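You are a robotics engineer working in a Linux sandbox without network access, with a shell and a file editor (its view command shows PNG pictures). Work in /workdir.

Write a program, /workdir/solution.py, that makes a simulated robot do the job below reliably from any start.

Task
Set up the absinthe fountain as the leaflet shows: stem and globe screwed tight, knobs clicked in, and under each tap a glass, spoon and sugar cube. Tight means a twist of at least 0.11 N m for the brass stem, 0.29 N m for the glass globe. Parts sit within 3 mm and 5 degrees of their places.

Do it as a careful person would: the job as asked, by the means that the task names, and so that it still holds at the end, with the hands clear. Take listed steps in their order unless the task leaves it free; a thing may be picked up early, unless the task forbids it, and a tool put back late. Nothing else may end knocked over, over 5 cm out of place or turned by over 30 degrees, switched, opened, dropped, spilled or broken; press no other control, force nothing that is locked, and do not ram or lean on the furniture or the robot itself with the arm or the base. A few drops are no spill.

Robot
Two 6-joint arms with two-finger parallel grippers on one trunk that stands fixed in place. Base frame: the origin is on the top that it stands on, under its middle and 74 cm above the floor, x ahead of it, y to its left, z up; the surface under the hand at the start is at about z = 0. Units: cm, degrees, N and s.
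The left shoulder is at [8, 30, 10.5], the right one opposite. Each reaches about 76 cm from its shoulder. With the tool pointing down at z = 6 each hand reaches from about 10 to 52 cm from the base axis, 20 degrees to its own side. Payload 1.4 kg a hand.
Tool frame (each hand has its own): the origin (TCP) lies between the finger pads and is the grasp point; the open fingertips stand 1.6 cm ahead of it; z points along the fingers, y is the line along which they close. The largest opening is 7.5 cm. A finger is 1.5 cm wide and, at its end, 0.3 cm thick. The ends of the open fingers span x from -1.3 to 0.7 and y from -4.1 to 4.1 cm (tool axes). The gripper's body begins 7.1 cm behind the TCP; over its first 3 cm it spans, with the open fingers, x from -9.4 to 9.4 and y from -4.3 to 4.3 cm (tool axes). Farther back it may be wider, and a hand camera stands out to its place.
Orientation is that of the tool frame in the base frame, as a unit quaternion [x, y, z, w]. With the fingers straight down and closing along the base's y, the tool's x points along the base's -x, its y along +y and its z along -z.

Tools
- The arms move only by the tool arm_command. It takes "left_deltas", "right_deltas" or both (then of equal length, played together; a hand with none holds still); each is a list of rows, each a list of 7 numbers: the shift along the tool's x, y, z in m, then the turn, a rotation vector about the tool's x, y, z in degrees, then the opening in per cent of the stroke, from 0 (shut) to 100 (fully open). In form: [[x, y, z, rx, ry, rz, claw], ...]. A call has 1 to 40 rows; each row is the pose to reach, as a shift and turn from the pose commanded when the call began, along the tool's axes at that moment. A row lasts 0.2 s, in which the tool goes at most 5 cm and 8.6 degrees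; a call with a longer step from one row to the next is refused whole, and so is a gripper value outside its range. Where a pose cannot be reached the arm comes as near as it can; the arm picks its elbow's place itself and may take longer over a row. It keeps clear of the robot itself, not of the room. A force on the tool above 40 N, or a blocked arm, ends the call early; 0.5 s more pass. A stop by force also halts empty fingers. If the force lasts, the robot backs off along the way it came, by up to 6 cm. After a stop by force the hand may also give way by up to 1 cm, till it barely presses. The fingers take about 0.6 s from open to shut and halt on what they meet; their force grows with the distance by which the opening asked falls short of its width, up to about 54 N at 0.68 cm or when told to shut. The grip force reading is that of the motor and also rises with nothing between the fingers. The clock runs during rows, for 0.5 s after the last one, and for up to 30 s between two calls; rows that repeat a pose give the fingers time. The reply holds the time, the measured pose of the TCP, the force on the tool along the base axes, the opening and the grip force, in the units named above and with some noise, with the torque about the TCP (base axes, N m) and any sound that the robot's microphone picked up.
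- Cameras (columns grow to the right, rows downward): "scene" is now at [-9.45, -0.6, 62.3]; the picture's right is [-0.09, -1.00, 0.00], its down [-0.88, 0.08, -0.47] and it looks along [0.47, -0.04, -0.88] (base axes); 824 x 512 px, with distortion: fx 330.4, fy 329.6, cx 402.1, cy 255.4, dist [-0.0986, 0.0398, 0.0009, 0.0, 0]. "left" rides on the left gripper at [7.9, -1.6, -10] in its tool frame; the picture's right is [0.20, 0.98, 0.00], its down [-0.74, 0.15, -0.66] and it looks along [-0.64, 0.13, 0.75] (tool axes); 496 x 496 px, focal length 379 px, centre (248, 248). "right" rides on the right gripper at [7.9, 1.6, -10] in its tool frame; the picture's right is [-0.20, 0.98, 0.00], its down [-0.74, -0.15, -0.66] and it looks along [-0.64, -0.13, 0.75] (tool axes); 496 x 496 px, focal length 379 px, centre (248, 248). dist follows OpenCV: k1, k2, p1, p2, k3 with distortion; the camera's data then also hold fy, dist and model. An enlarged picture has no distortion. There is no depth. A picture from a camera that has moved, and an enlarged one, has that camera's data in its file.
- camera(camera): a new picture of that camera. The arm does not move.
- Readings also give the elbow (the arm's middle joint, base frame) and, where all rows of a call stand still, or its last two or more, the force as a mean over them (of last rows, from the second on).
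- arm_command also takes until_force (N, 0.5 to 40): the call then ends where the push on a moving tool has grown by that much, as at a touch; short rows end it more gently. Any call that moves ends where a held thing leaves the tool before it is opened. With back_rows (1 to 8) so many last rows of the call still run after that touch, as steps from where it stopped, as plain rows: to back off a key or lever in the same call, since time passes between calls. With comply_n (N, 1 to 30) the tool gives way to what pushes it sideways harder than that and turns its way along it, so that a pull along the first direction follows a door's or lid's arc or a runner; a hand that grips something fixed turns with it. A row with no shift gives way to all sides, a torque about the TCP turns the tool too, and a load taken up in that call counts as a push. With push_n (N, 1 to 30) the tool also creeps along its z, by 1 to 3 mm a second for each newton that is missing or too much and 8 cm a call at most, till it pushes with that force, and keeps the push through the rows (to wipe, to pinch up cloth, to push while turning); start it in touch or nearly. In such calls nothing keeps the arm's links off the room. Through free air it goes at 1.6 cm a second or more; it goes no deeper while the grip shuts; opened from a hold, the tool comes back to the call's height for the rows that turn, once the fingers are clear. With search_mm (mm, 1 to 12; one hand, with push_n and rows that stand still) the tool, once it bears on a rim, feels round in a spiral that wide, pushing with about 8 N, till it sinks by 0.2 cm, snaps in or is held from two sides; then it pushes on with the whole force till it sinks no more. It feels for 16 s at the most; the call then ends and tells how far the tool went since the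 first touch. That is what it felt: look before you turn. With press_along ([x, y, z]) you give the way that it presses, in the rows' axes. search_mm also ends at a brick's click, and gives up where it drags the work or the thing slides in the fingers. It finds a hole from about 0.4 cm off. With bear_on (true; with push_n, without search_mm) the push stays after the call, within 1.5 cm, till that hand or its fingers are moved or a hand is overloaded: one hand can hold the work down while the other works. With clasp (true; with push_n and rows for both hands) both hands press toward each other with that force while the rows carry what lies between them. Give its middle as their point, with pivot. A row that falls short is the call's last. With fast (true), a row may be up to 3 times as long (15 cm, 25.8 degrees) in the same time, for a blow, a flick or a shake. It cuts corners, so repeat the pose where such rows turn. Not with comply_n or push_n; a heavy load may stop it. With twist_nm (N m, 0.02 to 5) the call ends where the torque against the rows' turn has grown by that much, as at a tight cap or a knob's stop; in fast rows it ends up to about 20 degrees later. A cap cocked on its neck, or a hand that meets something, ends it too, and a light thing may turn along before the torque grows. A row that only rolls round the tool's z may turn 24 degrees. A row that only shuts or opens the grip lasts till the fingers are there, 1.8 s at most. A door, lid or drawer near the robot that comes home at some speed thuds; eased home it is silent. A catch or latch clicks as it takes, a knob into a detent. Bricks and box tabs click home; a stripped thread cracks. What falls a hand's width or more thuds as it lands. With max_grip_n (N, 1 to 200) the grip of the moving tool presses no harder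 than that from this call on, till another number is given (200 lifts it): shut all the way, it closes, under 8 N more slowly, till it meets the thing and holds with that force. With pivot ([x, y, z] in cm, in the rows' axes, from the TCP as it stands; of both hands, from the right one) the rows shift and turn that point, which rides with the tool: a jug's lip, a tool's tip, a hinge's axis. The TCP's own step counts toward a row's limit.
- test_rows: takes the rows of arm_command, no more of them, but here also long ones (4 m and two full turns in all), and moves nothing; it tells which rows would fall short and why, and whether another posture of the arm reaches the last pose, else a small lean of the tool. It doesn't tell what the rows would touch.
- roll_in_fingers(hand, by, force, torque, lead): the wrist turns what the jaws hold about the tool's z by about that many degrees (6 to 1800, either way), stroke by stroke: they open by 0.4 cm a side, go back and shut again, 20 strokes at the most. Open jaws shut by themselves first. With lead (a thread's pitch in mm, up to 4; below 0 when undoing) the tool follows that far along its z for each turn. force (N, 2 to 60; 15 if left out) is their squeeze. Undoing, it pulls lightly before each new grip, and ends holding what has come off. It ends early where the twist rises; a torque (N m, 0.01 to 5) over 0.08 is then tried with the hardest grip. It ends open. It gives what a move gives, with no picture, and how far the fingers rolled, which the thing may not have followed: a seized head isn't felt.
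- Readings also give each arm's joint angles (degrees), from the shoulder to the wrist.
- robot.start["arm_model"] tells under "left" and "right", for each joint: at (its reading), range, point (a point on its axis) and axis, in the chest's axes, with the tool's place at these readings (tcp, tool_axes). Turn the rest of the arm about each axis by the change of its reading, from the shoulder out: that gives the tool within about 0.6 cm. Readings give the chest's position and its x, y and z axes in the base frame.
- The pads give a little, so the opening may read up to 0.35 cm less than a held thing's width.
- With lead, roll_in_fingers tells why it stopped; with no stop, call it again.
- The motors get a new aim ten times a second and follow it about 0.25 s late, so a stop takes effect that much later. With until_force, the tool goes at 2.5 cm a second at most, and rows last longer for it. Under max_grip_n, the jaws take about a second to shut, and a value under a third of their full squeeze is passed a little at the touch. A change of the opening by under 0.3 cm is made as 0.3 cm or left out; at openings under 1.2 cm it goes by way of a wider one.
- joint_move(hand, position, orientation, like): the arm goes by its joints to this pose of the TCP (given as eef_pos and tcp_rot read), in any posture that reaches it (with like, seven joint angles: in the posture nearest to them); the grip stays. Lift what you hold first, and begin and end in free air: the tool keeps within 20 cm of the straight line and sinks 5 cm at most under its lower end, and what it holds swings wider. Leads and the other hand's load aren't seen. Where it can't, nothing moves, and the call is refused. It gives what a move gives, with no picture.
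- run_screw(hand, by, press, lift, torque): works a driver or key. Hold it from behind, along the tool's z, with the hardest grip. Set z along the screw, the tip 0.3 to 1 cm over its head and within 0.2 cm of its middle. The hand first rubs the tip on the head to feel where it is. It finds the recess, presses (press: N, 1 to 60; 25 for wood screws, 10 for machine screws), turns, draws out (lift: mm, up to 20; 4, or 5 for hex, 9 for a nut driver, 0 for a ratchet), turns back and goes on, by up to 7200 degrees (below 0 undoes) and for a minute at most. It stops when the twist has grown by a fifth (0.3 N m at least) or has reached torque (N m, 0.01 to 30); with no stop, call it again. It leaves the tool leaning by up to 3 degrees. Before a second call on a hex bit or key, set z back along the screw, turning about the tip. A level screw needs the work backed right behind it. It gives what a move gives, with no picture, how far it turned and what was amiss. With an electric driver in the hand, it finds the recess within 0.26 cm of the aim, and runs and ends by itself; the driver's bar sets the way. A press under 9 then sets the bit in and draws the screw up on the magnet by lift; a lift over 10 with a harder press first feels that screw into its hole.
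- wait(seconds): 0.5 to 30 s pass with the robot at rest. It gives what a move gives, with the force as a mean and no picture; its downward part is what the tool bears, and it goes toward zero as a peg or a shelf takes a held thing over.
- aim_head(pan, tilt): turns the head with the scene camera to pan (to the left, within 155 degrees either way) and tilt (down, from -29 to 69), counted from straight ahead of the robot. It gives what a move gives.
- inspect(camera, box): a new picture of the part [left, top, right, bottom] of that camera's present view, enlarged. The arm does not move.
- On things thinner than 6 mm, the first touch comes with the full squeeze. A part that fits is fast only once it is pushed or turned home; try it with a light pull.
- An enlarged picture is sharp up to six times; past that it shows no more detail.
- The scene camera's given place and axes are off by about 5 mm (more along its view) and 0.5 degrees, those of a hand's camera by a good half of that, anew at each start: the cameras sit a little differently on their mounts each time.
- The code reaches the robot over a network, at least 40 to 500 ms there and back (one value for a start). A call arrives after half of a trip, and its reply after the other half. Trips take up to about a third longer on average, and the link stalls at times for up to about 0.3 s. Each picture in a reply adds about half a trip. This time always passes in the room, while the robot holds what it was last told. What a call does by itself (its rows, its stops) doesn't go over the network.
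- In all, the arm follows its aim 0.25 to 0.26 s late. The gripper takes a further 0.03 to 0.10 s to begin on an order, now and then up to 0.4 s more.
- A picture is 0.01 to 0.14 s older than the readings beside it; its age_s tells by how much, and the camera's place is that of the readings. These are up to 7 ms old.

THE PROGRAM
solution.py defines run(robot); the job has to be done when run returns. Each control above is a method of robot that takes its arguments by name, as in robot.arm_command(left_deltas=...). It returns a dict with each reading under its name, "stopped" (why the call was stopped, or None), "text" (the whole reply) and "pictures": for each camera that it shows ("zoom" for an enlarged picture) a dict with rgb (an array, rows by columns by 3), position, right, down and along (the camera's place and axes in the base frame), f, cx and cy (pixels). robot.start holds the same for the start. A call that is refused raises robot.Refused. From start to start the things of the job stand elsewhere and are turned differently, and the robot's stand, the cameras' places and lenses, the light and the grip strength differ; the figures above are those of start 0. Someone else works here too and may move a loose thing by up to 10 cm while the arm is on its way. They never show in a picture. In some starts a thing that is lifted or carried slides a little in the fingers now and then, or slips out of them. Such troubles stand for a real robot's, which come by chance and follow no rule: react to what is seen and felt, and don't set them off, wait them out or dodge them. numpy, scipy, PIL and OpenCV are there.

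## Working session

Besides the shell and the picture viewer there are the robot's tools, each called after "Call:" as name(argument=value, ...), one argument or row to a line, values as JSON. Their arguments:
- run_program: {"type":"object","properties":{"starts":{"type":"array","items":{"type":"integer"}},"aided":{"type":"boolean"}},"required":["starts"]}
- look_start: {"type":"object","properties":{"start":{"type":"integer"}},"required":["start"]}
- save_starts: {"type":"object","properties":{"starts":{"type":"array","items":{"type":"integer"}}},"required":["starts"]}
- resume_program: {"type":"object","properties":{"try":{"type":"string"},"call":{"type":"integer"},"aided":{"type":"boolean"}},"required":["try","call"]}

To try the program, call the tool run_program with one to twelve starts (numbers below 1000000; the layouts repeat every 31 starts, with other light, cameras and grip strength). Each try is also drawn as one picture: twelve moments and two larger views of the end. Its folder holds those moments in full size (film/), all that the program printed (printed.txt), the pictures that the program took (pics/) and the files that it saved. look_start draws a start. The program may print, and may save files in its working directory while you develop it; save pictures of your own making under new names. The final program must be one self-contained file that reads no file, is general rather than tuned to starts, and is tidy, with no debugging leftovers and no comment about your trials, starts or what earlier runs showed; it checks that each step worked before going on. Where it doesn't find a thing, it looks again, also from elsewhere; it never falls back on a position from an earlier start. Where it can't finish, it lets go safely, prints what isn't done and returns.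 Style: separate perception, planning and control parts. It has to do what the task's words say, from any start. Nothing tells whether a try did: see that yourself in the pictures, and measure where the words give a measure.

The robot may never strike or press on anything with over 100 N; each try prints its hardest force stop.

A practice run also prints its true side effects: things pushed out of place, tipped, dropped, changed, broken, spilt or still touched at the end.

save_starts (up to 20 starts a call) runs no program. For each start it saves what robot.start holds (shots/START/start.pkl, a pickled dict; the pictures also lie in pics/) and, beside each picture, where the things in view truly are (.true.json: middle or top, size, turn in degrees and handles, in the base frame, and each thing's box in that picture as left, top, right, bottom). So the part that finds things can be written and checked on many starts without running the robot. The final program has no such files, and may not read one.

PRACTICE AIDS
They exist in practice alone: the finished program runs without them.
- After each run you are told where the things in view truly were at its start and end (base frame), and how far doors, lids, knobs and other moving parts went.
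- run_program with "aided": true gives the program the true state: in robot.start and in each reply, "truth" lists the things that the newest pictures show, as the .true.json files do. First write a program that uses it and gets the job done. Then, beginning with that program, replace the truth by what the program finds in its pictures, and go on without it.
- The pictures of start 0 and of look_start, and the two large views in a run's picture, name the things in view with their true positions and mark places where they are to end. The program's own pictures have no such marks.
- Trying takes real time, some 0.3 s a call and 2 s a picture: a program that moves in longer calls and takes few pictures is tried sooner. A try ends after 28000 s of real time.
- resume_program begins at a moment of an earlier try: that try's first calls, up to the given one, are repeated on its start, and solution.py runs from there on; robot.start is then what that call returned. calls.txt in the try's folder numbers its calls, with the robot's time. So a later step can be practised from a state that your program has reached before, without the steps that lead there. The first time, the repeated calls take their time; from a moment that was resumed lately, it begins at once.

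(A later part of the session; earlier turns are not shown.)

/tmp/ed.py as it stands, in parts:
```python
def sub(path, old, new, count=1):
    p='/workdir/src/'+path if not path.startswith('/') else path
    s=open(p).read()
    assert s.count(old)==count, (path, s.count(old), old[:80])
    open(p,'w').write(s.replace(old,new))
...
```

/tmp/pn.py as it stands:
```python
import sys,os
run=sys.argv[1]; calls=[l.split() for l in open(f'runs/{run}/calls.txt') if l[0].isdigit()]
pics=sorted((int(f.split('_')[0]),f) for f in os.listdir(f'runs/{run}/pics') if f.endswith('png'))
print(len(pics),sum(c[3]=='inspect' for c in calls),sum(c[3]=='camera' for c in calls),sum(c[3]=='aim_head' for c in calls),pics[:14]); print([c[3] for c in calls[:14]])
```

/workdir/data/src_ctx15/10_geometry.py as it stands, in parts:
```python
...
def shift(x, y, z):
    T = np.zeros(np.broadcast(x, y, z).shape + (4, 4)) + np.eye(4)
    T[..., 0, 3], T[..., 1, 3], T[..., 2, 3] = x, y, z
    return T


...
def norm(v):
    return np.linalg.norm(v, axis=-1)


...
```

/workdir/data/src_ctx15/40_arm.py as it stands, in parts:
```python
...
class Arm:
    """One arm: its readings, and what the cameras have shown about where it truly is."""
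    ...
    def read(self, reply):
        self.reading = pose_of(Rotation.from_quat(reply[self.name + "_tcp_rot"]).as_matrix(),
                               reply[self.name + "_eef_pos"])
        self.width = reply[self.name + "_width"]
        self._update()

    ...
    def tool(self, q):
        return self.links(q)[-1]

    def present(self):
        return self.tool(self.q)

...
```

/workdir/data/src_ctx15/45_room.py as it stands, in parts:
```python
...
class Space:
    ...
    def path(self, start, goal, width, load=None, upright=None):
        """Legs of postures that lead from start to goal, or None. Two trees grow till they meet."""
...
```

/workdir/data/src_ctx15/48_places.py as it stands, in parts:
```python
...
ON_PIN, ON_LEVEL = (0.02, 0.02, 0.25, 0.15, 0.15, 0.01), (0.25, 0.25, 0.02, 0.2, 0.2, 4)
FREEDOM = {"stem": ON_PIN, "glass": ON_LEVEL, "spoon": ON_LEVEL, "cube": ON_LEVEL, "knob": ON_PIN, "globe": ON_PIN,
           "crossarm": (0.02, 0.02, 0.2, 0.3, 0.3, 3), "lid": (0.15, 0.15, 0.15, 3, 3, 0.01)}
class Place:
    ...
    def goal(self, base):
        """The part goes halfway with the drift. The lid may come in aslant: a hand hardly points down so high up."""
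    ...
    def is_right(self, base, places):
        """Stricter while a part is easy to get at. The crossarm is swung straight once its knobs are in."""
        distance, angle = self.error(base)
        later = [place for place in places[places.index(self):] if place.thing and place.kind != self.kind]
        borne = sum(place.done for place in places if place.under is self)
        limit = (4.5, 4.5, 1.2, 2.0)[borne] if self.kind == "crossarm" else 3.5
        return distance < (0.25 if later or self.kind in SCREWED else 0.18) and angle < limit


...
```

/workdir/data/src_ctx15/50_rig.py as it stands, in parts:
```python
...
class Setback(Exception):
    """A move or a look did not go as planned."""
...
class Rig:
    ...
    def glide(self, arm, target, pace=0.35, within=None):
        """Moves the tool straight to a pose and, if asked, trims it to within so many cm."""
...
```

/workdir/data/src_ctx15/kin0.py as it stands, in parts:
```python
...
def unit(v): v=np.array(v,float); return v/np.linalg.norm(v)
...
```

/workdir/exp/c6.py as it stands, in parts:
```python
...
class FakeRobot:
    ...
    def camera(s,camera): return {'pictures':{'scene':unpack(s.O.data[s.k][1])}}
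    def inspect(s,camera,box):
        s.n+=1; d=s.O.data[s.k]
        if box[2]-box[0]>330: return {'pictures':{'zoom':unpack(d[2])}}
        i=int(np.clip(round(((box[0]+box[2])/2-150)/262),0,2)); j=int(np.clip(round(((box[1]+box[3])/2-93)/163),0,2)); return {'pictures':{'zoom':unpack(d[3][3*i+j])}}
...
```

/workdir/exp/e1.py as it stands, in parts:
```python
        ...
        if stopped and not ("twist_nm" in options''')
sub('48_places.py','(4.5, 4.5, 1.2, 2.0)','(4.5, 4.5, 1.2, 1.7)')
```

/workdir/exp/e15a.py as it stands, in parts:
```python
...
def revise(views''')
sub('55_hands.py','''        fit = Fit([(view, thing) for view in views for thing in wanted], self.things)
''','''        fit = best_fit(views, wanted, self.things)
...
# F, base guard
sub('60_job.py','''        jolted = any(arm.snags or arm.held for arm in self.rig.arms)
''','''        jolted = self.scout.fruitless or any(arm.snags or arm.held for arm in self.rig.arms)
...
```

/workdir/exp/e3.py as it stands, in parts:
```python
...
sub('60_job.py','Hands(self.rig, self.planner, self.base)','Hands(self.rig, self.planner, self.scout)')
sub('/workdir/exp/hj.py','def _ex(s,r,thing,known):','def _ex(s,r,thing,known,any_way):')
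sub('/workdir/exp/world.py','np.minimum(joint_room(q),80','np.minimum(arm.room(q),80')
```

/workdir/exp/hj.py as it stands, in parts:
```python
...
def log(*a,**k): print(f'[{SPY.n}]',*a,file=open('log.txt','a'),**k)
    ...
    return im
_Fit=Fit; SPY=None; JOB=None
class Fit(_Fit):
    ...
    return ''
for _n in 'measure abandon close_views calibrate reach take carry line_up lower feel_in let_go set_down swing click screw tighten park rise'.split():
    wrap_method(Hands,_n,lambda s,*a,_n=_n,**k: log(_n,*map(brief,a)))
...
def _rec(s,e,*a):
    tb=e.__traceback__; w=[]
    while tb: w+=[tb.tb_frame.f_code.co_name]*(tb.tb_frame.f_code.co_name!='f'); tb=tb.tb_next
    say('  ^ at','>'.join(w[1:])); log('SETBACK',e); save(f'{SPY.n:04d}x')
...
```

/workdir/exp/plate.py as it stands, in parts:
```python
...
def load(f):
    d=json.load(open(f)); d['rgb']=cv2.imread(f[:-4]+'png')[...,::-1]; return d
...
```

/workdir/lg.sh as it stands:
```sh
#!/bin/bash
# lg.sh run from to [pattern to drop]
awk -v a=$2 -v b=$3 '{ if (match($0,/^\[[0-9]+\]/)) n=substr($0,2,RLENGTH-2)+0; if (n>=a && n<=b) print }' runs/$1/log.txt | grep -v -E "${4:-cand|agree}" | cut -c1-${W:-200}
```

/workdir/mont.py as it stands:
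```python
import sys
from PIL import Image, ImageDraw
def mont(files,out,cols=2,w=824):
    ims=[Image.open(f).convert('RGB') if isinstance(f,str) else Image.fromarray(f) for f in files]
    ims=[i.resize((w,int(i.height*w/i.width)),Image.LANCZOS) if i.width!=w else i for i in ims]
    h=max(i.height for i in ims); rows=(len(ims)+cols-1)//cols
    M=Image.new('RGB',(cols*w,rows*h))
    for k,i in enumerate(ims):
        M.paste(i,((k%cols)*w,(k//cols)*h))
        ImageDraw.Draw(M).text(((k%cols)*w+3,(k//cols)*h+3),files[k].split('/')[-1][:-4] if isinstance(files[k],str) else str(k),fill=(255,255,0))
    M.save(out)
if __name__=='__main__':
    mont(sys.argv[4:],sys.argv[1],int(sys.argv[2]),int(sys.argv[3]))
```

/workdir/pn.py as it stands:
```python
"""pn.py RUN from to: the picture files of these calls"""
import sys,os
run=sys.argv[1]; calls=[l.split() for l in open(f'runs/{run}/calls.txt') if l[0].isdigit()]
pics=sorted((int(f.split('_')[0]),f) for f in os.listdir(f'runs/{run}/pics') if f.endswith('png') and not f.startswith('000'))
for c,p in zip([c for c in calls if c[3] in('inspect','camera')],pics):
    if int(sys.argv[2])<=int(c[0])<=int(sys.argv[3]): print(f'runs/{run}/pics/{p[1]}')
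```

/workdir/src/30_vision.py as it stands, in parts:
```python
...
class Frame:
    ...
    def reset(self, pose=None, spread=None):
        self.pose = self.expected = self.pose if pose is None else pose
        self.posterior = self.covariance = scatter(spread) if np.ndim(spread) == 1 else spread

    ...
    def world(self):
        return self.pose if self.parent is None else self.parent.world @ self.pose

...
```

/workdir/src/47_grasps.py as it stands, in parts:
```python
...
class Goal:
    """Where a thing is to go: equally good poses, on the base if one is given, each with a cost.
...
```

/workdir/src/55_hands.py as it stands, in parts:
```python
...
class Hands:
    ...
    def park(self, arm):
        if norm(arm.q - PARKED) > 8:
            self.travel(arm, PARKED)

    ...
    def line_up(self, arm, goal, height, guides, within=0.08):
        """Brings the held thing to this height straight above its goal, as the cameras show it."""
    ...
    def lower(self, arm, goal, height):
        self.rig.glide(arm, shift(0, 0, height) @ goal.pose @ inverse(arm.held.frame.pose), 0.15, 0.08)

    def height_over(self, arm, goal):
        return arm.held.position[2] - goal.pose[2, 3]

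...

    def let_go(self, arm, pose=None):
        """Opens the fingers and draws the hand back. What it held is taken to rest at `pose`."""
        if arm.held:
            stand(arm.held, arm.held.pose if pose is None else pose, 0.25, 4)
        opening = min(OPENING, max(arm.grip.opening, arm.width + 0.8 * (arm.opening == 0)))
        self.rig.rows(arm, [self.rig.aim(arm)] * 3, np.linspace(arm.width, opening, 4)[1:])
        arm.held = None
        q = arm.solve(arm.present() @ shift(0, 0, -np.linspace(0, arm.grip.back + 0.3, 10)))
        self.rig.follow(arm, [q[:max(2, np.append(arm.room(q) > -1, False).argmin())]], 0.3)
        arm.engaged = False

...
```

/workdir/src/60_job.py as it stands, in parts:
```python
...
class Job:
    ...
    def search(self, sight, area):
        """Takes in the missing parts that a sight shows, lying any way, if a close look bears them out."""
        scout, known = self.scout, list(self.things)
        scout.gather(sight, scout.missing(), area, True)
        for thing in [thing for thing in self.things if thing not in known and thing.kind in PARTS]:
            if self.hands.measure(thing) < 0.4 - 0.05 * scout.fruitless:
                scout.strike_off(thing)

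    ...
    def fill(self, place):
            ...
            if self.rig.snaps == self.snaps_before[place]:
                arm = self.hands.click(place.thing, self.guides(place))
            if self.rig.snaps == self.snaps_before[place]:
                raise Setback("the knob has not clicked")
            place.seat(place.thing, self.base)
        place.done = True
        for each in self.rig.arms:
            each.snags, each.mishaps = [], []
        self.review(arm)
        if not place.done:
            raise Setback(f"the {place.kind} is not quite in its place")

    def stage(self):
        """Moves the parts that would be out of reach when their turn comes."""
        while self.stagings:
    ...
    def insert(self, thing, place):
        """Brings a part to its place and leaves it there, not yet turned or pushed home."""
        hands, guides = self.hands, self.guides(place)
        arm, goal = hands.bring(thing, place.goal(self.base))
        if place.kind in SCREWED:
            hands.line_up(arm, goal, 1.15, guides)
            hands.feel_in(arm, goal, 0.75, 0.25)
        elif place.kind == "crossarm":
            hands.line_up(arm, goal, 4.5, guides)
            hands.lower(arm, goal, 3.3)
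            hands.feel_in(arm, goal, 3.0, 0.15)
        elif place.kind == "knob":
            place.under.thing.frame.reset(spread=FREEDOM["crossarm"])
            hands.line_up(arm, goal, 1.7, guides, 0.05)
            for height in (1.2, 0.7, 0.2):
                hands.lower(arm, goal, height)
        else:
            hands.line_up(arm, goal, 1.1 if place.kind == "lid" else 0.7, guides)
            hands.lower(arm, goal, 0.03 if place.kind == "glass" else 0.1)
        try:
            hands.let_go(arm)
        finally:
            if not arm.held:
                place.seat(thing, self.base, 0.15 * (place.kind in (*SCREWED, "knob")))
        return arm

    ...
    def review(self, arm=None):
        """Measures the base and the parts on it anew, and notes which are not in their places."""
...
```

```bash
cd /workdir && python - <<'E'
import cv2,numpy as np
ims=[cv2.imread(f'runs/062_start101/fits/{n}.jpg') for n in ('0670','0687')]
w=max(i.shape[1] for i in ims)
cv2.imwrite('/tmp/t.png',np.vstack([np.pad(i,((0,0),(0,w-i.shape[1]),(0,0))) for i in ims]))
E
cat > exp/mv.py <<'E'
import pickle,sys,numpy as np
np.set_printoptions(precision=1,suppress=True,linewidth=200)
f=open(f'runs/{sys.argv[1]}/moves.pkl','rb'); a,b=int(sys.argv[2]),int(sys.argv[3])
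try:
    while True:
        n,arm,held,mid,q0,P,q,F=pickle.load(f)
        if a<=n<=b: print(n,arm,held,len(P),'from',q0,'aim',P[-1],'got-aim',q-P[-1],'F',F)
except EOFError: pass
E
python exp/mv.py 062_start101 655 700
```

```text
656 left knob 33 from [-29.6  33.3  79.1  63.1   5.9  55.2] aim [-49.2 -34.6 122.6 -47.  -41.1  29.8] got-aim [-0.5  0.  -0.3 -0.3  0.1  0.8] F [-0.7, 1.6, -1.3]
657 left knob 18 from [-49.6 -34.6 122.3 -47.3 -41.   30.5] aim [-58.3 -24.7 157.4 -55.1 -30.    6.4] got-aim [-0.1 -0.2 -0.6  0.4 -0.5 -0.2] F [0.3, 0.9, 1.1]
660 left knob 5 from [-58.5 -25.6 157.6 -54.6 -31.    6.4] aim [-58.7 -21.6 159.5 -61.5 -31.1   7. ] got-aim [-0.2  0.3  0.3 -0.6  0.1 -0.1] F [1.3, 0.9, 1.3]
661 left knob 2 from [-58.9 -21.3 159.8 -62.1 -31.    6.9] aim [-58.7 -21.6 159.5 -61.5 -31.1   7. ] got-aim [ 0.2  0.4  0.3 -0.5  0.4 -0.1] F [-0.5, -0.4, -0.5]
662 left knob 2 from [-58.5 -21.2 159.8 -62.  -30.7   6.9] aim [-58.7 -21.6 159.5 -61.5 -31.1   7. ] got-aim [-0.  -0.1  0.2  0.  -0.2  0. ] F [0.6, 1.8, 0.2]
663 left knob 2 from [-58.7 -21.7 159.7 -61.5 -31.3   7. ] aim [-58.7 -21.6 159.5 -61.5 -31.1   7. ] got-aim [-0.2 -0.1  0.1  0.3 -0.4 -0. ] F [0.7, 0.9, -2.0]
664 left knob 2 from [-58.9 -21.7 159.6 -61.2 -31.5   7. ] aim [-58.7 -21.6 159.5 -61.5 -31.1   7. ] got-aim [ 0.  -0.1 -0.2  0.3  0.2  0. ] F [-0.2, -0.5, -0.3]
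667 left knob 4 from [-59.  -21.6 159.2 -61.1 -31.2   7. ] aim [-58.4 -22.4 159.  -59.3 -30.7   6.5] got-aim [-0.3  0.6  0.2 -1.2 -0.4  0.4] F [0.7, -1.4, -2.4]
668 left knob 2 from [-58.7 -21.8 159.2 -60.5 -31.1   6.9] aim [-58.4 -22.4 159.  -59.3 -30.7   6.5] got-aim [ 0.2 -0.4 -0.1  0.8  0.4 -0.3] F [-0.3, 0.0, -1.2]
671 left knob 4 from [-58.1 -22.9 159.  -58.6 -30.2   6.1] aim [-58.5 -21.1 160.  -62.  -30.8   6.6] got-aim [ 0.1 -0.6 -0.8  1.2  0.1 -0.1] F [0.2, 0.0, 0.7]
672 left knob 2 from [-58.4 -21.7 159.2 -60.9 -30.7   6.6] aim [-58.5 -21.1 160.  -62.  -30.8   6.6] got-aim [-0.1  0.3  0.2 -0.7 -0.  -0.1] F [0.9, 0.1, 0.2]
673 left knob 4 from [-58.6 -20.8 160.2 -62.8 -30.8   6.6] aim [-58.5 -19.9 160.8 -64.  -30.8   6.6] got-aim [ 0.1 -0.2  0.1 -1.   0.1  0.1] F [-1.2, 0.3, 1.1]
674 left knob 2 from [-58.4 -20.1 160.8 -64.9 -30.7   6.7] aim [-58.5 -19.9 160.8 -64.  -30.8   6.6] got-aim [-0.1  0.2 -0.  -1.4 -0.1  0.1] F [0.4, 0.5, 0.7]
675 left knob 2 from [-58.6 -19.7 160.8 -65.3 -31.    6.7] aim [-58.5 -19.9 160.8 -64.  -30.8   6.6] got-aim [ 0.1 -0.   0.  -0.9  0.1  0.1] F [-0.1, -0.7, -0.4]
676 left knob 2 from [-58.4 -19.9 160.8 -64.9 -30.7   6.7] aim [-58.5 -19.9 160.8 -64.  -30.8   6.6] got-aim [ 0.   0.1  0.  -0.6  0.1  0.1] F [-0.9, 0.5, 0.6]
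677 left knob 2 from [-58.5 -19.9 160.8 -64.6 -30.7   6.8] aim [-58.5 -19.9 160.8 -64.  -30.8   6.6] got-aim [ 0.3 -0.1 -0.  -0.2  0.4  0.1] F [-0.4, -1.2, 0.5]
678 left knob 5 from [-58.2 -20.  160.8 -64.2 -30.4   6.8] aim [-58.5 -18.7 161.5 -65.9 -30.8   6.6] got-aim [-0.3 -0.4 -0.7  0.1 -0.6  0. ] F [-0.7, 3.0, 2.0]
679 left knob 2 from [-58.8 -19.  160.9 -65.8 -31.5   6.7] aim [-58.5 -18.7 161.5 -65.9 -30.8   6.6] got-aim [-0.2 -0.1 -0.2 -1.  -0.1  0.2] F [0.4, -0.3, 2.4]
680 left knob 2 from [-58.7 -18.8 161.3 -67.  -31.    6.8] aim [-58.5 -18.7 161.5 -65.9 -30.8   6.6] got-aim [ 0.1 -0.2 -0.1 -1.   0.2  0.2] F [-1.0, -0.4, 3.1]
681 left knob 2 from [-58.4 -18.8 161.4 -66.9 -30.7   6.8] aim [-58.5 -18.7 161.5 -65.9 -30.8   6.6] got-aim [ 0.  -0.3 -0.1 -0.7  0.3  0.1] F [-0.1, -0.8, 3.8]
682 left knob 2 from [-58.4 -19.  161.4 -66.7 -30.5   6.7] aim [-58.5 -18.7 161.5 -65.9 -30.8   6.6] got-aim [-0.  -0.3 -0.  -0.9  0.2  0.1] F [0.5, 0.1, 5.0]
683 left knob 3 from [-58.5 -19.  161.5 -66.8 -30.6   6.7] aim [-58.5 -19.  161.5 -66.8 -30.6   6.7] got-aim [ 0.1  0.6  0.6  3.8  0.5 -0.5] F [0.8, -0.7, 3.2]
684 left None 7 from [-58.5 -18.4 162.1 -63.  -30.1   6.2] aim [-63.9 -26.4 167.6 -61.  -35.4   7.3] got-aim [-0.2 -0.3 -0.6  0.5  0.4 -0.4] F [3.1, -1.8, 3.0]
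685 left None 23 from [-64.  -26.8 167.  -60.6 -35.    6.8] aim [-48.6   9.3  66.   79.6 -14.4 -28. ] got-aim [-0.3  2.3  2.9 -0.1 -1.8 -1.1] F [-1.4, 1.7, -1.8]
688 left None 11 from [-48.4  12.5  67.7  79.3 -16.  -29.3] aim [-48.4 -28.3  92.3  72.7  -3.6   2.1] got-aim [ 0.5  1.  -1.4  1.1  0.3 -0.4] F [0.4, -0.6, 1.8]
691 left None 12 from [-48.2 -27.9  91.6  73.5  -4.    1.9] aim [-69.3 -20.   91.5  73.4 -32.  -59.3] got-aim [ 0.4 -0.5  0.5 -0.8  0.5  0.9] F [0.7, 0.4, -0.4]
696 left None 9 from [-68.8 -20.6  92.   72.7 -31.7 -58.5] aim [-68.8 -11.6  68.7  87.  -31.7 -58.5] got-aim [-0.4 -0.2  0.6 -0.3 -0.2 -0.2] F [-0.2, 1.3, -2.4]
697 left None 22 from [-69.2 -11.7  69.2  86.7 -31.8 -58.7] aim [  0. -24.  76. -14.   0.   0.] got-aim [-1.   0.2 -0.4  0.7 -1.   0.5] F [0.5, -0.5, -0.5]
```

View /tmp/t.png

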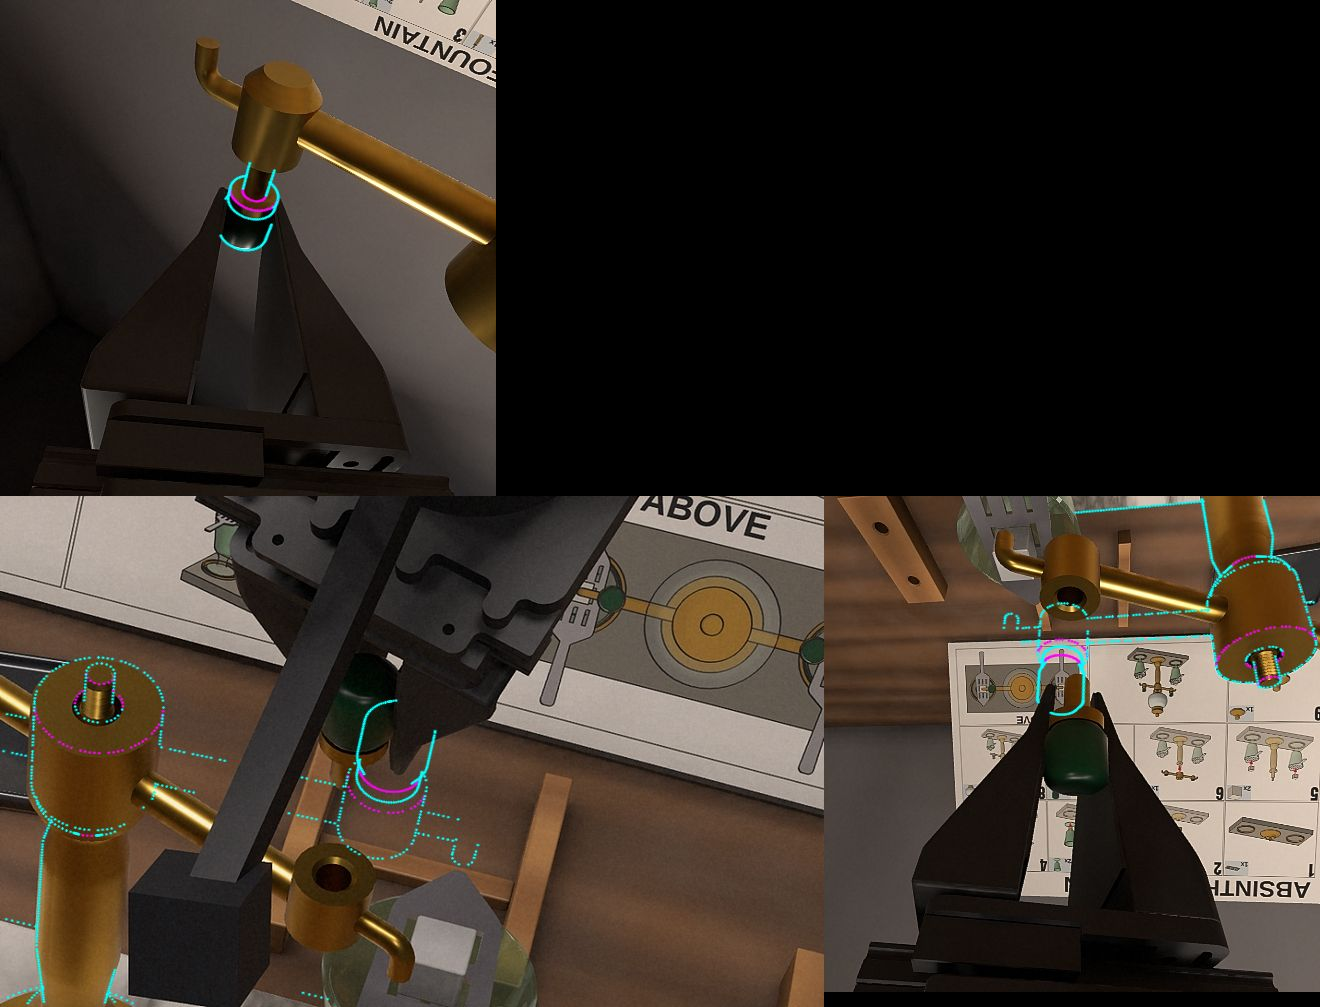

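```bash
cd /workdir && cat > solution.py <<'E'
import cv2
def run(robot):
    def keep(n,p): cv2.imwrite(n+'.png',p['rgb'][...,::-1])
    keep('a',robot.camera(camera='left')['pictures']['left'])
    keep('b',robot.inspect(camera='scene',box=[330,90,560,233])['pictures']['zoom'])
    keep('c',robot.camera(camera='scene')['pictures']['scene'])
    print(robot.start['text'][:900])
E
cat > exp/ac.py <<'E'
import glob,re,numpy as np
np.set_printoptions(precision=2,suppress=True,linewidth=200)
seqs=[]
for f in sorted(glob.glob('runs/05[3-9]_*/log.txt')+glob.glob('runs/06[01]*/log.txt')):
    cur=None
    for l in open(f):
        if re.match(r'\[\d+\] line_up',l): cur=[]; seqs.append((f,l.split()[0],cur))
        elif re.match(r'\[\d+\] (lower|feel_in|let_go|carry|reach|rise)',l): cur=None
        elif cur is not None:
            m=re.search(r'tool \[([^\]]*)\]',l)
            if m and 'base' in l: cur.append(np.array(m.group(1).split(),float))
print(len(seqs))
for k in (0,1,2):
    A=np.array([s[k] for *_,s in seqs if len(s)>k+1]);B=np.array([s[k+1] for *_,s in seqs if len(s)>k+1])
    print(k,len(A),'rms',np.sqrt((A*A).mean(0)),np.sqrt((B*B).mean(0)),'slope',(A*B).sum(0)/(A*A).sum(0))
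last=np.array([s[-1] for *_,s in seqs if s]); print('last',np.percentile(np.linalg.norm(last[:,:3],axis=1),[50,75,90,97,100]))
E
python exp/ac.py
```

```text
414
0 374 rms [0.13 0.1  0.1  0.19 0.24 0.24] [0.08 0.08 0.07 0.15 0.17 0.18] slope [0.53 0.27 0.61 0.48 0.55 0.43]
1 222 rms [0.09 0.09 0.08 0.15 0.17 0.18] [0.06 0.07 0.06 0.12 0.15 0.16] slope [0.59 0.49 0.74 0.68 0.81 0.75]
2 76 rms [0.07 0.07 0.06 0.13 0.18 0.18] [0.06 0.06 0.05 0.11 0.13 0.15] slope [0.7  0.28 0.68 0.73 0.62 0.71]
last [0.08 0.12 0.16 0.23 0.52]
```

Call:
resume_program(
  try="062_start101",
  call=682,
  aided=true,
)

```text
start 101: the program ran to its end; ended at 1499 s after 3 calls; force stops 0; side effects: fountain knob1 is still touched; picture: runs/063_start101/film.png
truly, at the start (base frame, cm): marble base middle [32.7, 11.1, 2.6], turned -89.0 degrees; brass crossarm middle [42.3, -26.2, 1.5], turned 78.0 degrees; brass lid middle [28.5, 56.0, 1.9], turned -22.0 degrees; absinthe glass middle [19.7, 12.6, 5.0], turned -107.0 degrees; slotted spoon middle [43.1, 1.6, 1.7], turned 0.0 degrees; sugar cube middle [47.2, 22.1, 1.2], turned -88.0 degrees; absinthe glass middle [19.5, 44.7, 5.0], turned -75.0 degrees; slotted spoon middle [48.9, 1.6, 1.7], turned 0.0 degrees; sugar cube middle [47.7, 17.7, 1.2], turned -78.0 degrees; brass stem middle [15.6, -2.5, 1.5], turned 60.0 degrees; green tap knob middle [23.8, -12.0, 0.9], turned -147.0 degrees; green tap knob middle [42.3, 11.5, 0.9], turned -156.0 degrees; glass globe middle [34.5, 39.5, 5.6], turned -32.0 degrees; sugar dish middle [47.5, 19.9, 0.4], turned -83.0 degrees; small wooden block middle [40.5, -11.5, 1.0], turned 0.0 degrees; spoon rest middle [46.0, 2.9, 0.8], turned -90.0 degrees
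truly, at the end (base frame, cm): marble base middle [32.7, 11.1, 2.6], turned -89.0 degrees; brass crossarm middle [32.7, 11.1, 17.8], turned 91.0 degrees; absinthe glass middle [32.8, 1.3, 7.1], turned -99.0 degrees; slotted spoon middle [30.1, 20.8, 12.3], turned -89.0 degrees; sugar cube middle [32.5, 20.8, 13.2], turned 1.0 degrees; absinthe glass middle [32.5, 20.9, 7.1], turned -84.0 degrees; slotted spoon middle [30.2, 1.2, 12.3], turned -88.0 degrees; sugar cube middle [32.8, 1.3, 13.2], turned -89.0 degrees; green tap knob middle [32.5, 18.5, 19.5], turned -100.0 degrees; green tap knob middle [33.1, 3.5, 20.1], turned 170.0 degrees; glass globe middle [34.5, 39.5, 5.6], turned -32.0 degrees; spoon rest middle [46.0, 2.9, 0.8], turned -90.0 degrees; small wooden block middle [40.5, -11.5, 1.0], turned 0.0 degrees; sugar dish middle [47.5, 19.9, 0.4], turned -83.0 degrees; fountain leaflet middle [63.4, 7.8, 13.3], turned -92.0 degrees
time_s: 1497.1
left_eef_pos: [33.68, 3.79, 19.52]
left_tcp_rot: [0.145, 0.63, -0.197, 0.737]
left_contact_force: [0.1, -0.2, 4.3]
left_torque: [0.0, -0.11, -0.05]
left_width: 1.61
left_finger_force: 54.2
left_joint angles: [55.1, -14.1, 0.0, 158.3, -64.9, 116.8, -2.8]
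left_elbow: [3.51, 33.59, 36.11]
right_eef_pos: [31.97, -30.8, 70.52]
right_tcp_rot: [0.008, 0.334, 0.018, 0.942]
right_contact_force: [-0.6, 0.1, 0.9]
right_torque: [0.0, 0.01, 0.0]
right_width: 3.11
right_finger_force: 0.0
right_joint angles: [-4.3, -22.7, 0.0, 74.9, -13.2, 87.5, 5.6]
right_elbow: [-2.2, -29.4, 34.91]
left joints allow a turn about the tool's z of: [110.0, -120.0]
chest position: [0.0, -0.01, 10.52]
chest axes: [[1.0, 0.0, 0.0001], [0.0, 1.0, 0.0], [-0.0001, 0.0, 1.0]]
head pan, tilt: [19.1, 54.9]
```

```bash
cd /workdir && python mont.py /tmp/t.png 2 750 runs/063_start101/a.png runs/063_start101/b.png runs/062_start101/fits/0659.jpg runs/063_start101/c.png; python pn.py 062_start101 668 670; ls runs/063_start101 runs/063_start101/pics | head -30
```

```text
runs/062_start101/pics/969_zoom.png
runs/062_start101/pics/970_zoom.png
runs/063_start101:
a.png
b.png
c.png
calls.txt
film
film.png
pics
printed.txt
solution.py

runs/063_start101/pics:
743_left.json
743_left.png
744_zoom.json
744_zoom.png
745_scene.json
745_scene.png
```

View /tmp/t.png

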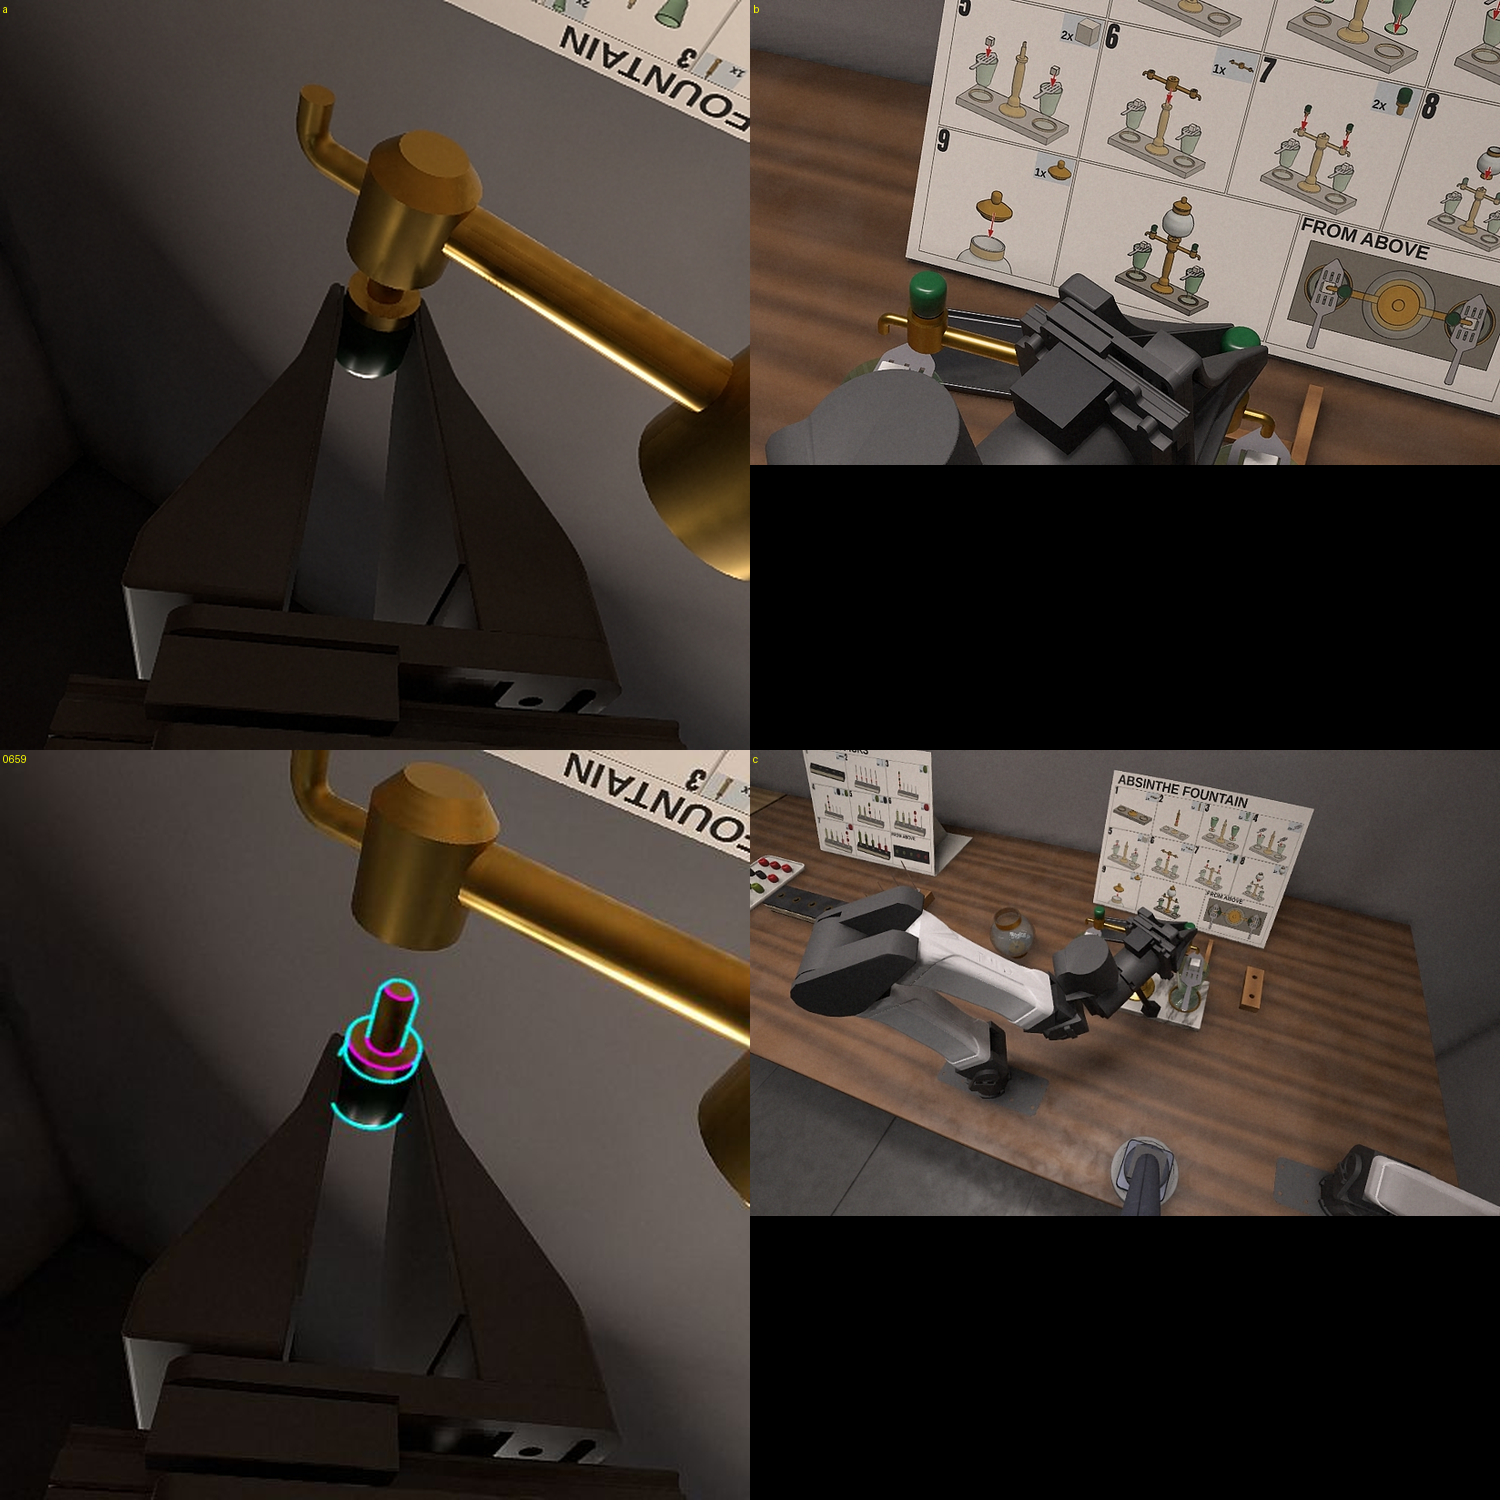

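```bash
cd /workdir && cat > exp/kn.py <<'E'
from dev import *
import re
rows=[]
for f in sorted(glob.glob('runs/05[0-9]_*/log.txt')+glob.glob('runs/06[012]*/log.txt')):
    run=f.split('/')[1]; L=open(f).read().split('\n'); M={}
    try:
        g=open(f'runs/{run}/moves.pkl','rb')
        while True:
            m=pickle.load(g); M[m[0]]=m
    except (EOFError,FileNotFoundError): pass
    for i,l in enumerate(L):
        m=re.match(r'\[(\d+)\] lower \w+ goal\S.* 0\.20',l)
        if m:
            a=int(m.group(1)); nx=[x for x in L[i+1:i+6] if 'let_go' in x]
            if not nx: continue
            b=int(re.match(r'\[(\d+)\]',nx[0]).group(1))
            if b not in M or M[b][2]!='knob': continue
            A=Arm('x',1); z=lambda q:A.tool(q)[2,3]
            tilt=[x for x in L[:i] if ' take knob' in x][-1:]
            rows.append((run,b,b-a,round(z(M[b][6])-z(M[b][5][-1]),2),round(z(M[b+1][6])-z(M[b][6]),2) if b+1 in M else None,M[b][7][2],tilt and tilt[0].split('tilt')[1].split()[0]))
print(len(rows))
print(np.percentile([r[3] for r in rows],[0,5,50,90,95,98,100]))
for r in rows:
    if r[3]>0.1 or (r[4] or 0)<-0.5: print(*r)
import collections; print(collections.Counter(r[6] if r[6] else None for r in rows))
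E
./py exp/kn.py
```

```text
39
[-0.07 -0.06  0.    0.07  0.12  0.61  0.86]
062_start101 682 5 0.53 -2.22 5.0 98
062_start101 773 5 0.86 -0.08 17.2 72
Counter({'62': 16, '72': 6, '98': 5, '86': 5, '70': 4, '78': 2, '54': 1})
```

```bash
cd /workdir && cat > exp/e15b.py <<'E'
import sys; sys.path.insert(0,'exp')
from ed import *
sub('60_job.py','''            place.under.thing.frame.reset(spread=FREEDOM["crossarm"])
            hands.line_up(arm, goal, 1.7, guides, 0.05)
            for height in (1.2, 0.7, 0.2):
                hands.lower(arm, goal, height)
''','''            hands.pin_in(arm, goal, guides)
''')
sub('55_hands.py','''    def let_go(self''','''    def pin_in(self, arm, goal, guides):
        """Lowers a knob's pin into its socket.

        A camera judges depth least well, so where the pin lands on the rim it is tried nearer and farther.
        """
        for offset in (0, -0.22, 0.22, -0.4, 0.4):
            goal.base.frame.reset(spread=FREEDOM["crossarm"])
            self.line_up(arm, goal, 1.7, guides, 0.05)
            sight = unit((arm.held.position - arm.lens.world[:3, 3]) * [1, 1, 0])
            aim = Goal(shift(*offset * sight) @ goal.pose)
            for height in (1.7, 1.2, 0.7, 0.2)[offset == 0:]:
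                self.lower(arm, aim, height)
            if self.height_over(arm, goal) < 0.45:
                return
            self.rig.glide(arm, shift(0, 0, 1.3) @ arm.present(), 0.25, 0.15)
        raise Setback("the knob did not go in")

    def let_go(self''')
sub('/workdir/exp/hj.py',"""    tb=e.__traceback__; w=[]""","""    global NSET; NSET+=1
    if NSET>9: raise RuntimeError('too many setbacks')
    tb=e.__traceback__; w=[]""")
sub('/workdir/exp/hj.py',"_Fit=Fit; SPY=None; JOB=None","_Fit=Fit; SPY=None; JOB=None; NSET=0")
sub('/workdir/exp/hj.py',"line_up lower feel_in","line_up lower pin_in feel_in")
E
python exp/e15b.py && python build.py exp/hj.py; echo 062_start101/ck/0644.pkl > resume.txt
```

```text
(no output)
```

Call:
resume_program(
  try="062_start101",
  call=644,
)

```text
start 101: the program ran to its end; ended at 2276 s after 376 calls; force stops 0; side effects: none; picture: runs/064_start101/film.png
truly, at the start (base frame, cm): marble base middle [32.7, 11.1, 2.6], turned -89.0 degrees; brass crossarm middle [42.3, -26.2, 1.5], turned 78.0 degrees; brass lid middle [28.5, 56.0, 1.9], turned -22.0 degrees; absinthe glass middle [19.7, 12.6, 5.0], turned -107.0 degrees; slotted spoon middle [43.1, 1.6, 1.7], turned 0.0 degrees; sugar cube middle [47.2, 22.1, 1.2], turned -88.0 degrees; absinthe glass middle [19.5, 44.7, 5.0], turned -75.0 degrees; slotted spoon middle [48.9, 1.6, 1.7], turned 0.0 degrees; sugar cube middle [47.7, 17.7, 1.2], turned -78.0 degrees; brass stem middle [15.6, -2.5, 1.5], turned 60.0 degrees; green tap knob middle [23.8, -12.0, 0.9], turned -147.0 degrees; green tap knob middle [42.3, 11.5, 0.9], turned -156.0 degrees; glass globe middle [34.5, 39.5, 5.6], turned -32.0 degrees; sugar dish middle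 [47.5, 19.9, 0.4], turned -83.0 degrees; small wooden block middle [40.5, -11.5, 1.0], turned 0.0 degrees; spoon rest middle [46.0, 2.9, 0.8], turned -90.0 degrees
truly, at the end (base frame, cm): marble base middle [32.7, 11.1, 2.6], turned -89.0 degrees; brass crossarm middle [32.7, 11.2, 17.7], turned 91.0 degrees; brass lid middle [32.6, 11.1, 31.5], turned -111.0 degrees; absinthe glass middle [32.8, 1.3, 7.1], turned -99.0 degrees; slotted spoon middle [30.2, 20.8, 12.3], turned -89.0 degrees; sugar cube middle [32.5, 20.8, 13.2], turned 1.0 degrees; absinthe glass middle [32.5, 20.9, 7.1], turned -84.0 degrees; slotted spoon middle [30.6, 1.3, 12.3], turned -89.0 degrees; sugar cube middle [33.1, 1.2, 13.2], turned -89.0 degrees; brass stem middle [32.7, 11.1, 12.2], turned -116.0 degrees; green tap knob middle [32.5, 18.6, 19.0], turned -99.0 degrees; green tap knob middle [32.9, 3.7, 19.0], turned 159.0 degrees; glass globe middle [32.7, 11.1, 24.8], turned -116.0 degrees
[717] examine spoon
[723]   -> True [0.24 0.72] None
[723] examine crossarm
[730]   -> False [0.06 3.34] None
knob@730 [756] examine spoon
[763]   -> True [0.24 0.68] None
crossarm@763 globe@885 lid@926 [928] examine spoon
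[934]   -> False [0.26 0.56] None
[962] examine glass
[969]   -> True [0.07 0.44] None
spoon@969 [971] examine cube
[977]   -> False [0.32 2.38] None
cube@1018 The fountain is set up.

END calls 1020 real 536s cpu 114s sim None
```

```bash
cd /workdir && W=170 ./lg.sh 064_start101 644 716 'agree|cand|revise|^ ' | cut -c1-170 | head -60; cat > exp/rv.py <<'E'
import glob,re,numpy as np,collections
np.set_printoptions(precision=2,suppress=True,linewidth=200)
D=collections.defaultdict(list)
for f in sorted(glob.glob('runs/0[3-6]*/log.txt')):
    T=open(f).read(); R=re.findall(r'REVIEW\n((?:        .*\n)+)',T)
    if len(R)<10: continue
    seq=collections.defaultdict(list)
    for r in R:
        cnt=collections.Counter(); lines=r.strip().split('\n'); kinds=[l.split()[0].strip('!') for l in lines]
        for l,k in zip(lines,kinds):
            v=[np.array(x.split(),float) for x in re.findall(r'\[([^\]]*)\]',l)]
            i=cnt[k]; cnt[k]+=1
            if k in('glass','spoon','cube') and kinds.count(k)==2: seq[k,i].append(v)
    for (k,i),s in seq.items():
        D[k].append((f.split('/')[1],s[0][0][:2],s[-1][0][:2],next((v[1][:2] for v in s[::-1] if len(v)>1),None)))
for k,v in D.items():
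    a=np.array([x[1] for x in v]);b=np.array([x[2] for x in v]); t=[x for x in v if x[3] is not None]
    print(k,len(v),'first rms',np.sqrt((a*a).mean(0)),'last rms',np.sqrt((b*b).mean(0)),'last mean',b.mean(0),'last |.| pct',np.percentile(np.linalg.norm(b,axis=1),[50,90,97,100]))
    if t:
        tr=np.array([x[3] for x in t]); 
        print('   aided',len(t),'true rms',np.sqrt((tr**2).mean(0)),'first-true',np.sqrt(((np.array([x[1] for x in t])-tr)**2).mean(0)),'last-true',np.sqrt(((np.array([x[2] for x in t])-tr)**2).mean(0)),'mean',(np.array([x[2] for x in t])-tr).mean(0))
E
python exp/rv.py
```

```text
[644] == PLACE knob cpu 1
[645] park right
[645] take knob[42.3 12.4  0.9] left tilt 98 at [-1.   0.   2.6]
[645] reach knob[42.3 12.4  0.9] left tilt 98 at [-1.   0.   2.6] 
[648]    fit 0.5s knob 0.74/0.83 mv 0.09,0.6; tool [ 0.05  0.05  0.02 -0.03 -0.13  0.03]
[651]    width 1.65
[655]    fit 0.2s knob 0.78 mv 0.25,1.9;
[655]    fit 0.1s knob 0.00/0.80 mv 0.25,1.9; tool [ 0.  0.  0. -0.  0. -0.]
[655] carry left goal[32.7  4.5 17.3]
[657] pin_in left goal[32.7  4.5 17.3] 
[657] line_up left goal[32.7  4.5 17.3] 1.70  0.05
[659]    fit 0.1s knob 0.82 mv 0.06,0.7;
[659]    fit 0.6s base 0.00/0.00 mv 0.00,0.1; stem 0.00/0.00 mv 0.00,0.1; crossarm 0.68/0.80 mv 0.16,0.5; knob 0.00/0.82 mv 0.34,0.7; tool [ 0.02  0.18 -0.32 -0.12  0.07 
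[666]    fit 0.2s knob 0.81 mv 0.08,0.3;
[666]    fit 0.5s base 0.00/0.00 mv 0.00,0.0; stem 0.00/0.00 mv 0.00,0.0; crossarm 0.71/0.76 mv 0.01,0.2; knob 0.00/0.81 mv 0.14,0.3; tool [ 0.02  0.04 -0.14  0.01  0.01 
[672]    fit 0.2s knob 0.80 mv 0.08,0.3;
[672]    fit 0.5s base 0.00/0.00 mv 0.00,0.0; stem 0.00/0.00 mv 0.00,0.0; crossarm 0.72/0.77 mv 0.01,0.1; knob 0.00/0.80 mv 0.16,0.3; tool [ 0.03 -0.05 -0.09  0.03  0.02 
[679]    fit 0.2s knob 0.80 mv 0.05,0.4;
[679]    fit 0.5s base 0.00/0.00 mv 0.00,0.0; stem 0.00/0.00 mv 0.00,0.0; crossarm 0.67/0.77 mv 0.01,0.1; knob 0.00/0.80 mv 0.04,0.4; tool [ 0.05  0.06 -0.03 -0.   -0.01 
[683]    fit 0.1s knob 0.82 mv 0.07,0.3;
[683]    fit 0.4s base 0.00/0.00 mv 0.00,0.0; stem 0.00/0.00 mv 0.00,0.0; crossarm 0.74/0.76 mv 0.00,0.1; knob 0.00/0.82 mv 0.10,0.3; tool [ 0.03 -0.02 -0.06  0.03  0.   
[690]    fit 0.1s knob 0.81 mv 0.06,0.3;
[690]    fit 0.4s base 0.00/0.00 mv 0.00,0.0; stem 0.00/0.00 mv 0.00,0.0; crossarm 0.67/0.76 mv 0.01,0.1; knob 0.00/0.81 mv 0.09,0.2; tool [-0.   -0.03 -0.03  0.02 -0.05 
[690] lower left goal[32.7  4.4 17.5] 1.20
[691] lower left goal[32.7  4.4 17.5] 0.70
[696] lower left goal[32.7  4.4 17.5] 0.20
[699] let_go left
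[701] click knob[32.7  4.4 19.4] 
[701] park right
[701] reach knob[32.7  4.4 19.4] left tilt 28 at [0.4 0.7 5.5] 
[704]    fit 1.0s base 0.86/0.00 mv 0.01,0.1; stem 0.72/0.65 mv 0.02,0.1; crossarm 0.60/0.66 mv 0.09,0.7; knob 0.74/0.79 mv 0.11,0.7; tool [-0.08 -0.12 -0.11  0.38  0.55 
[708]       ease F [1.0, -1.2, 9.0] M [-0.01, -0.02, 0.0] tcp [32.05  4.74 22.53] yaw 61.7
[709]       ease F [0.2, 0.1, 10.4] M [-0.05, -0.08, 0.02] tcp [32.    4.79 22.43] yaw 61.7
[710] NOTE ['heard: snap']
[710]       ease F [-0.7, 0.0, 13.5] M [-0.09, -0.1, 0.02] tcp [32.01  4.86 22.25] yaw 61.7
[711]       ease F [0.1, 0.0, 0.6] M [0.01, -0.05, -0.02] tcp [32.17  4.64 22.56] yaw 61.8
[712]       ease F [1.0, -0.8, 1.9] M [0.01, 0.02, 0.03] tcp [32.16  4.63 22.56] yaw 61.7
[713] let_go left
glass 102 first rms [0.06 0.06] last rms [0.08 0.08] last mean [ 0.01 -0.02] last |.| pct [0.09 0.17 0.21 0.25]
   aided 54 true rms [0.08 0.09] first-true [0.06 0.08] last-true [0.06 0.08] mean [ 0.01 -0.02]
spoon 102 first rms [0.07 0.07] last rms [0.07 0.08] last mean [-0.   -0.02] last |.| pct [0.09 0.16 0.2  0.25]
   aided 54 true rms [0.09 0.11] first-true [0.09 0.11] last-true [0.07 0.08] mean [ 0.02 -0.  ]
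cube 102 first rms [0.12 0.07] last rms [0.07 0.09] last mean [0.   0.02] last |.| pct [0.09 0.17 0.22 0.25]
   aided 54 true rms [0.09 0.13] first-true [0.16 0.13] last-true [0.07 0.08] mean [ 0.03 -0.01]
```

```bash
cd /workdir && cat > exp/e15c.py <<'E'
import sys; sys.path.insert(0,'exp')
from ed import *
sub('60_job.py','''        self.review(arm)
        if not place.done:
''','''        self.review(arm)
        if place.done and FREEDOM[place.kind] is ON_LEVEL:   # the head measures these best, with the arm away
            self.hands.park(arm)
            self.review()
        if not place.done:
''')
sub('48_places.py','else 0.18) and angle','else 0.2) and angle')
E
python exp/e15c.py && python build.py exp/hj.py; sed -i 's/for offset in (0, -0.22, 0.22, -0.4, 0.4)/for offset in (0.42, -0.42, 0, -0.22, 0.22)/' solution.py; echo 062_start101/ck/0565.pkl > resume.txt
```

```text
(no output)
```

Call:
resume_program(
  try="062_start101",
  call=565,
)

```text
start 101: the program ran to its end; ended at 2382 s after 533 calls; force stops 0; side effects: none; picture: runs/065_start101/film.png
truly, at the start (base frame, cm): marble base middle [32.7, 11.1, 2.6], turned -89.0 degrees; brass crossarm middle [42.3, -26.2, 1.5], turned 78.0 degrees; brass lid middle [28.5, 56.0, 1.9], turned -22.0 degrees; absinthe glass middle [19.7, 12.6, 5.0], turned -107.0 degrees; slotted spoon middle [43.1, 1.6, 1.7], turned 0.0 degrees; sugar cube middle [47.2, 22.1, 1.2], turned -88.0 degrees; absinthe glass middle [19.5, 44.7, 5.0], turned -75.0 degrees; slotted spoon middle [48.9, 1.6, 1.7], turned 0.0 degrees; sugar cube middle [47.7, 17.7, 1.2], turned -78.0 degrees; brass stem middle [15.6, -2.5, 1.5], turned 60.0 degrees; green tap knob middle [23.8, -12.0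, 0.9], turned -147.0 degrees; green tap knob middle [42.3, 11.5, 0.9], turned -156.0 degrees; glass globe middle [34.5, 39.5, 5.6], turned -32.0 degrees; sugar dish middle [47.5, 19.9, 0.4], turned -83.0 degrees; small wooden block middle [40.5, -11.5, 1.0], turned 0.0 degrees; spoon rest middle [46.0, 2.9, 0.8], turned -90.0 degrees
truly, at the end (base frame, cm): marble base middle [32.7, 11.1, 2.6], turned -89.0 degrees; brass crossarm middle [32.7, 11.1, 17.7], turned 91.0 degrees; brass lid middle [32.7, 11.2, 31.5], turned -112.0 degrees; absinthe glass middle [32.8, 1.3, 7.1], turned -99.0 degrees; slotted spoon middle [30.1, 20.8, 12.3], turned -89.0 degrees; sugar cube middle [32.5, 20.8, 13.2], turned 1.0 degrees; absinthe glass middle [32.5, 20.9, 7.1], turned -84.0 degrees; slotted spoon middle [30.2, 1.3, 12.3], turned -89.0 degrees; sugar cube middle [32.8, 1.3, 13.2], turned -89.0 degrees; brass stem middle [32.7, 11.1, 12.2], turned -116.0 degrees; green tap knob middle [32.5, 18.6, 19.0], turned -107.0 degrees; green tap knob middle [32.9, 3.6, 19.0], turned 164.0 degrees; glass globe middle [32.7, 11.1, 24.8], turned -122.0 degrees
[703] examine cube
[709]   -> True [0.25 0.5 ] None
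knob@709 [827] examine cube
[833]   -> False [0.28 0.76] None
[833] examine crossarm
[840]   -> False [0.1  2.04] None
knob@840 [869] examine cube
[876]   -> False [0.32 0.49] None
[876] examine crossarm
[883]   -> False [0.09 2.08] None
Setback: the cube is not quite in its place
[883]   ^ at fill
[908] examine crossarm
[914]   -> False [0.09 2.14] None
[916] examine crossarm
[922]   -> False [0.08 2.09] None
cube@922 crossarm@939 globe@1058 lid@1096 The fountain is set up.

END calls 1098 real 715s cpu 140s sim None
```

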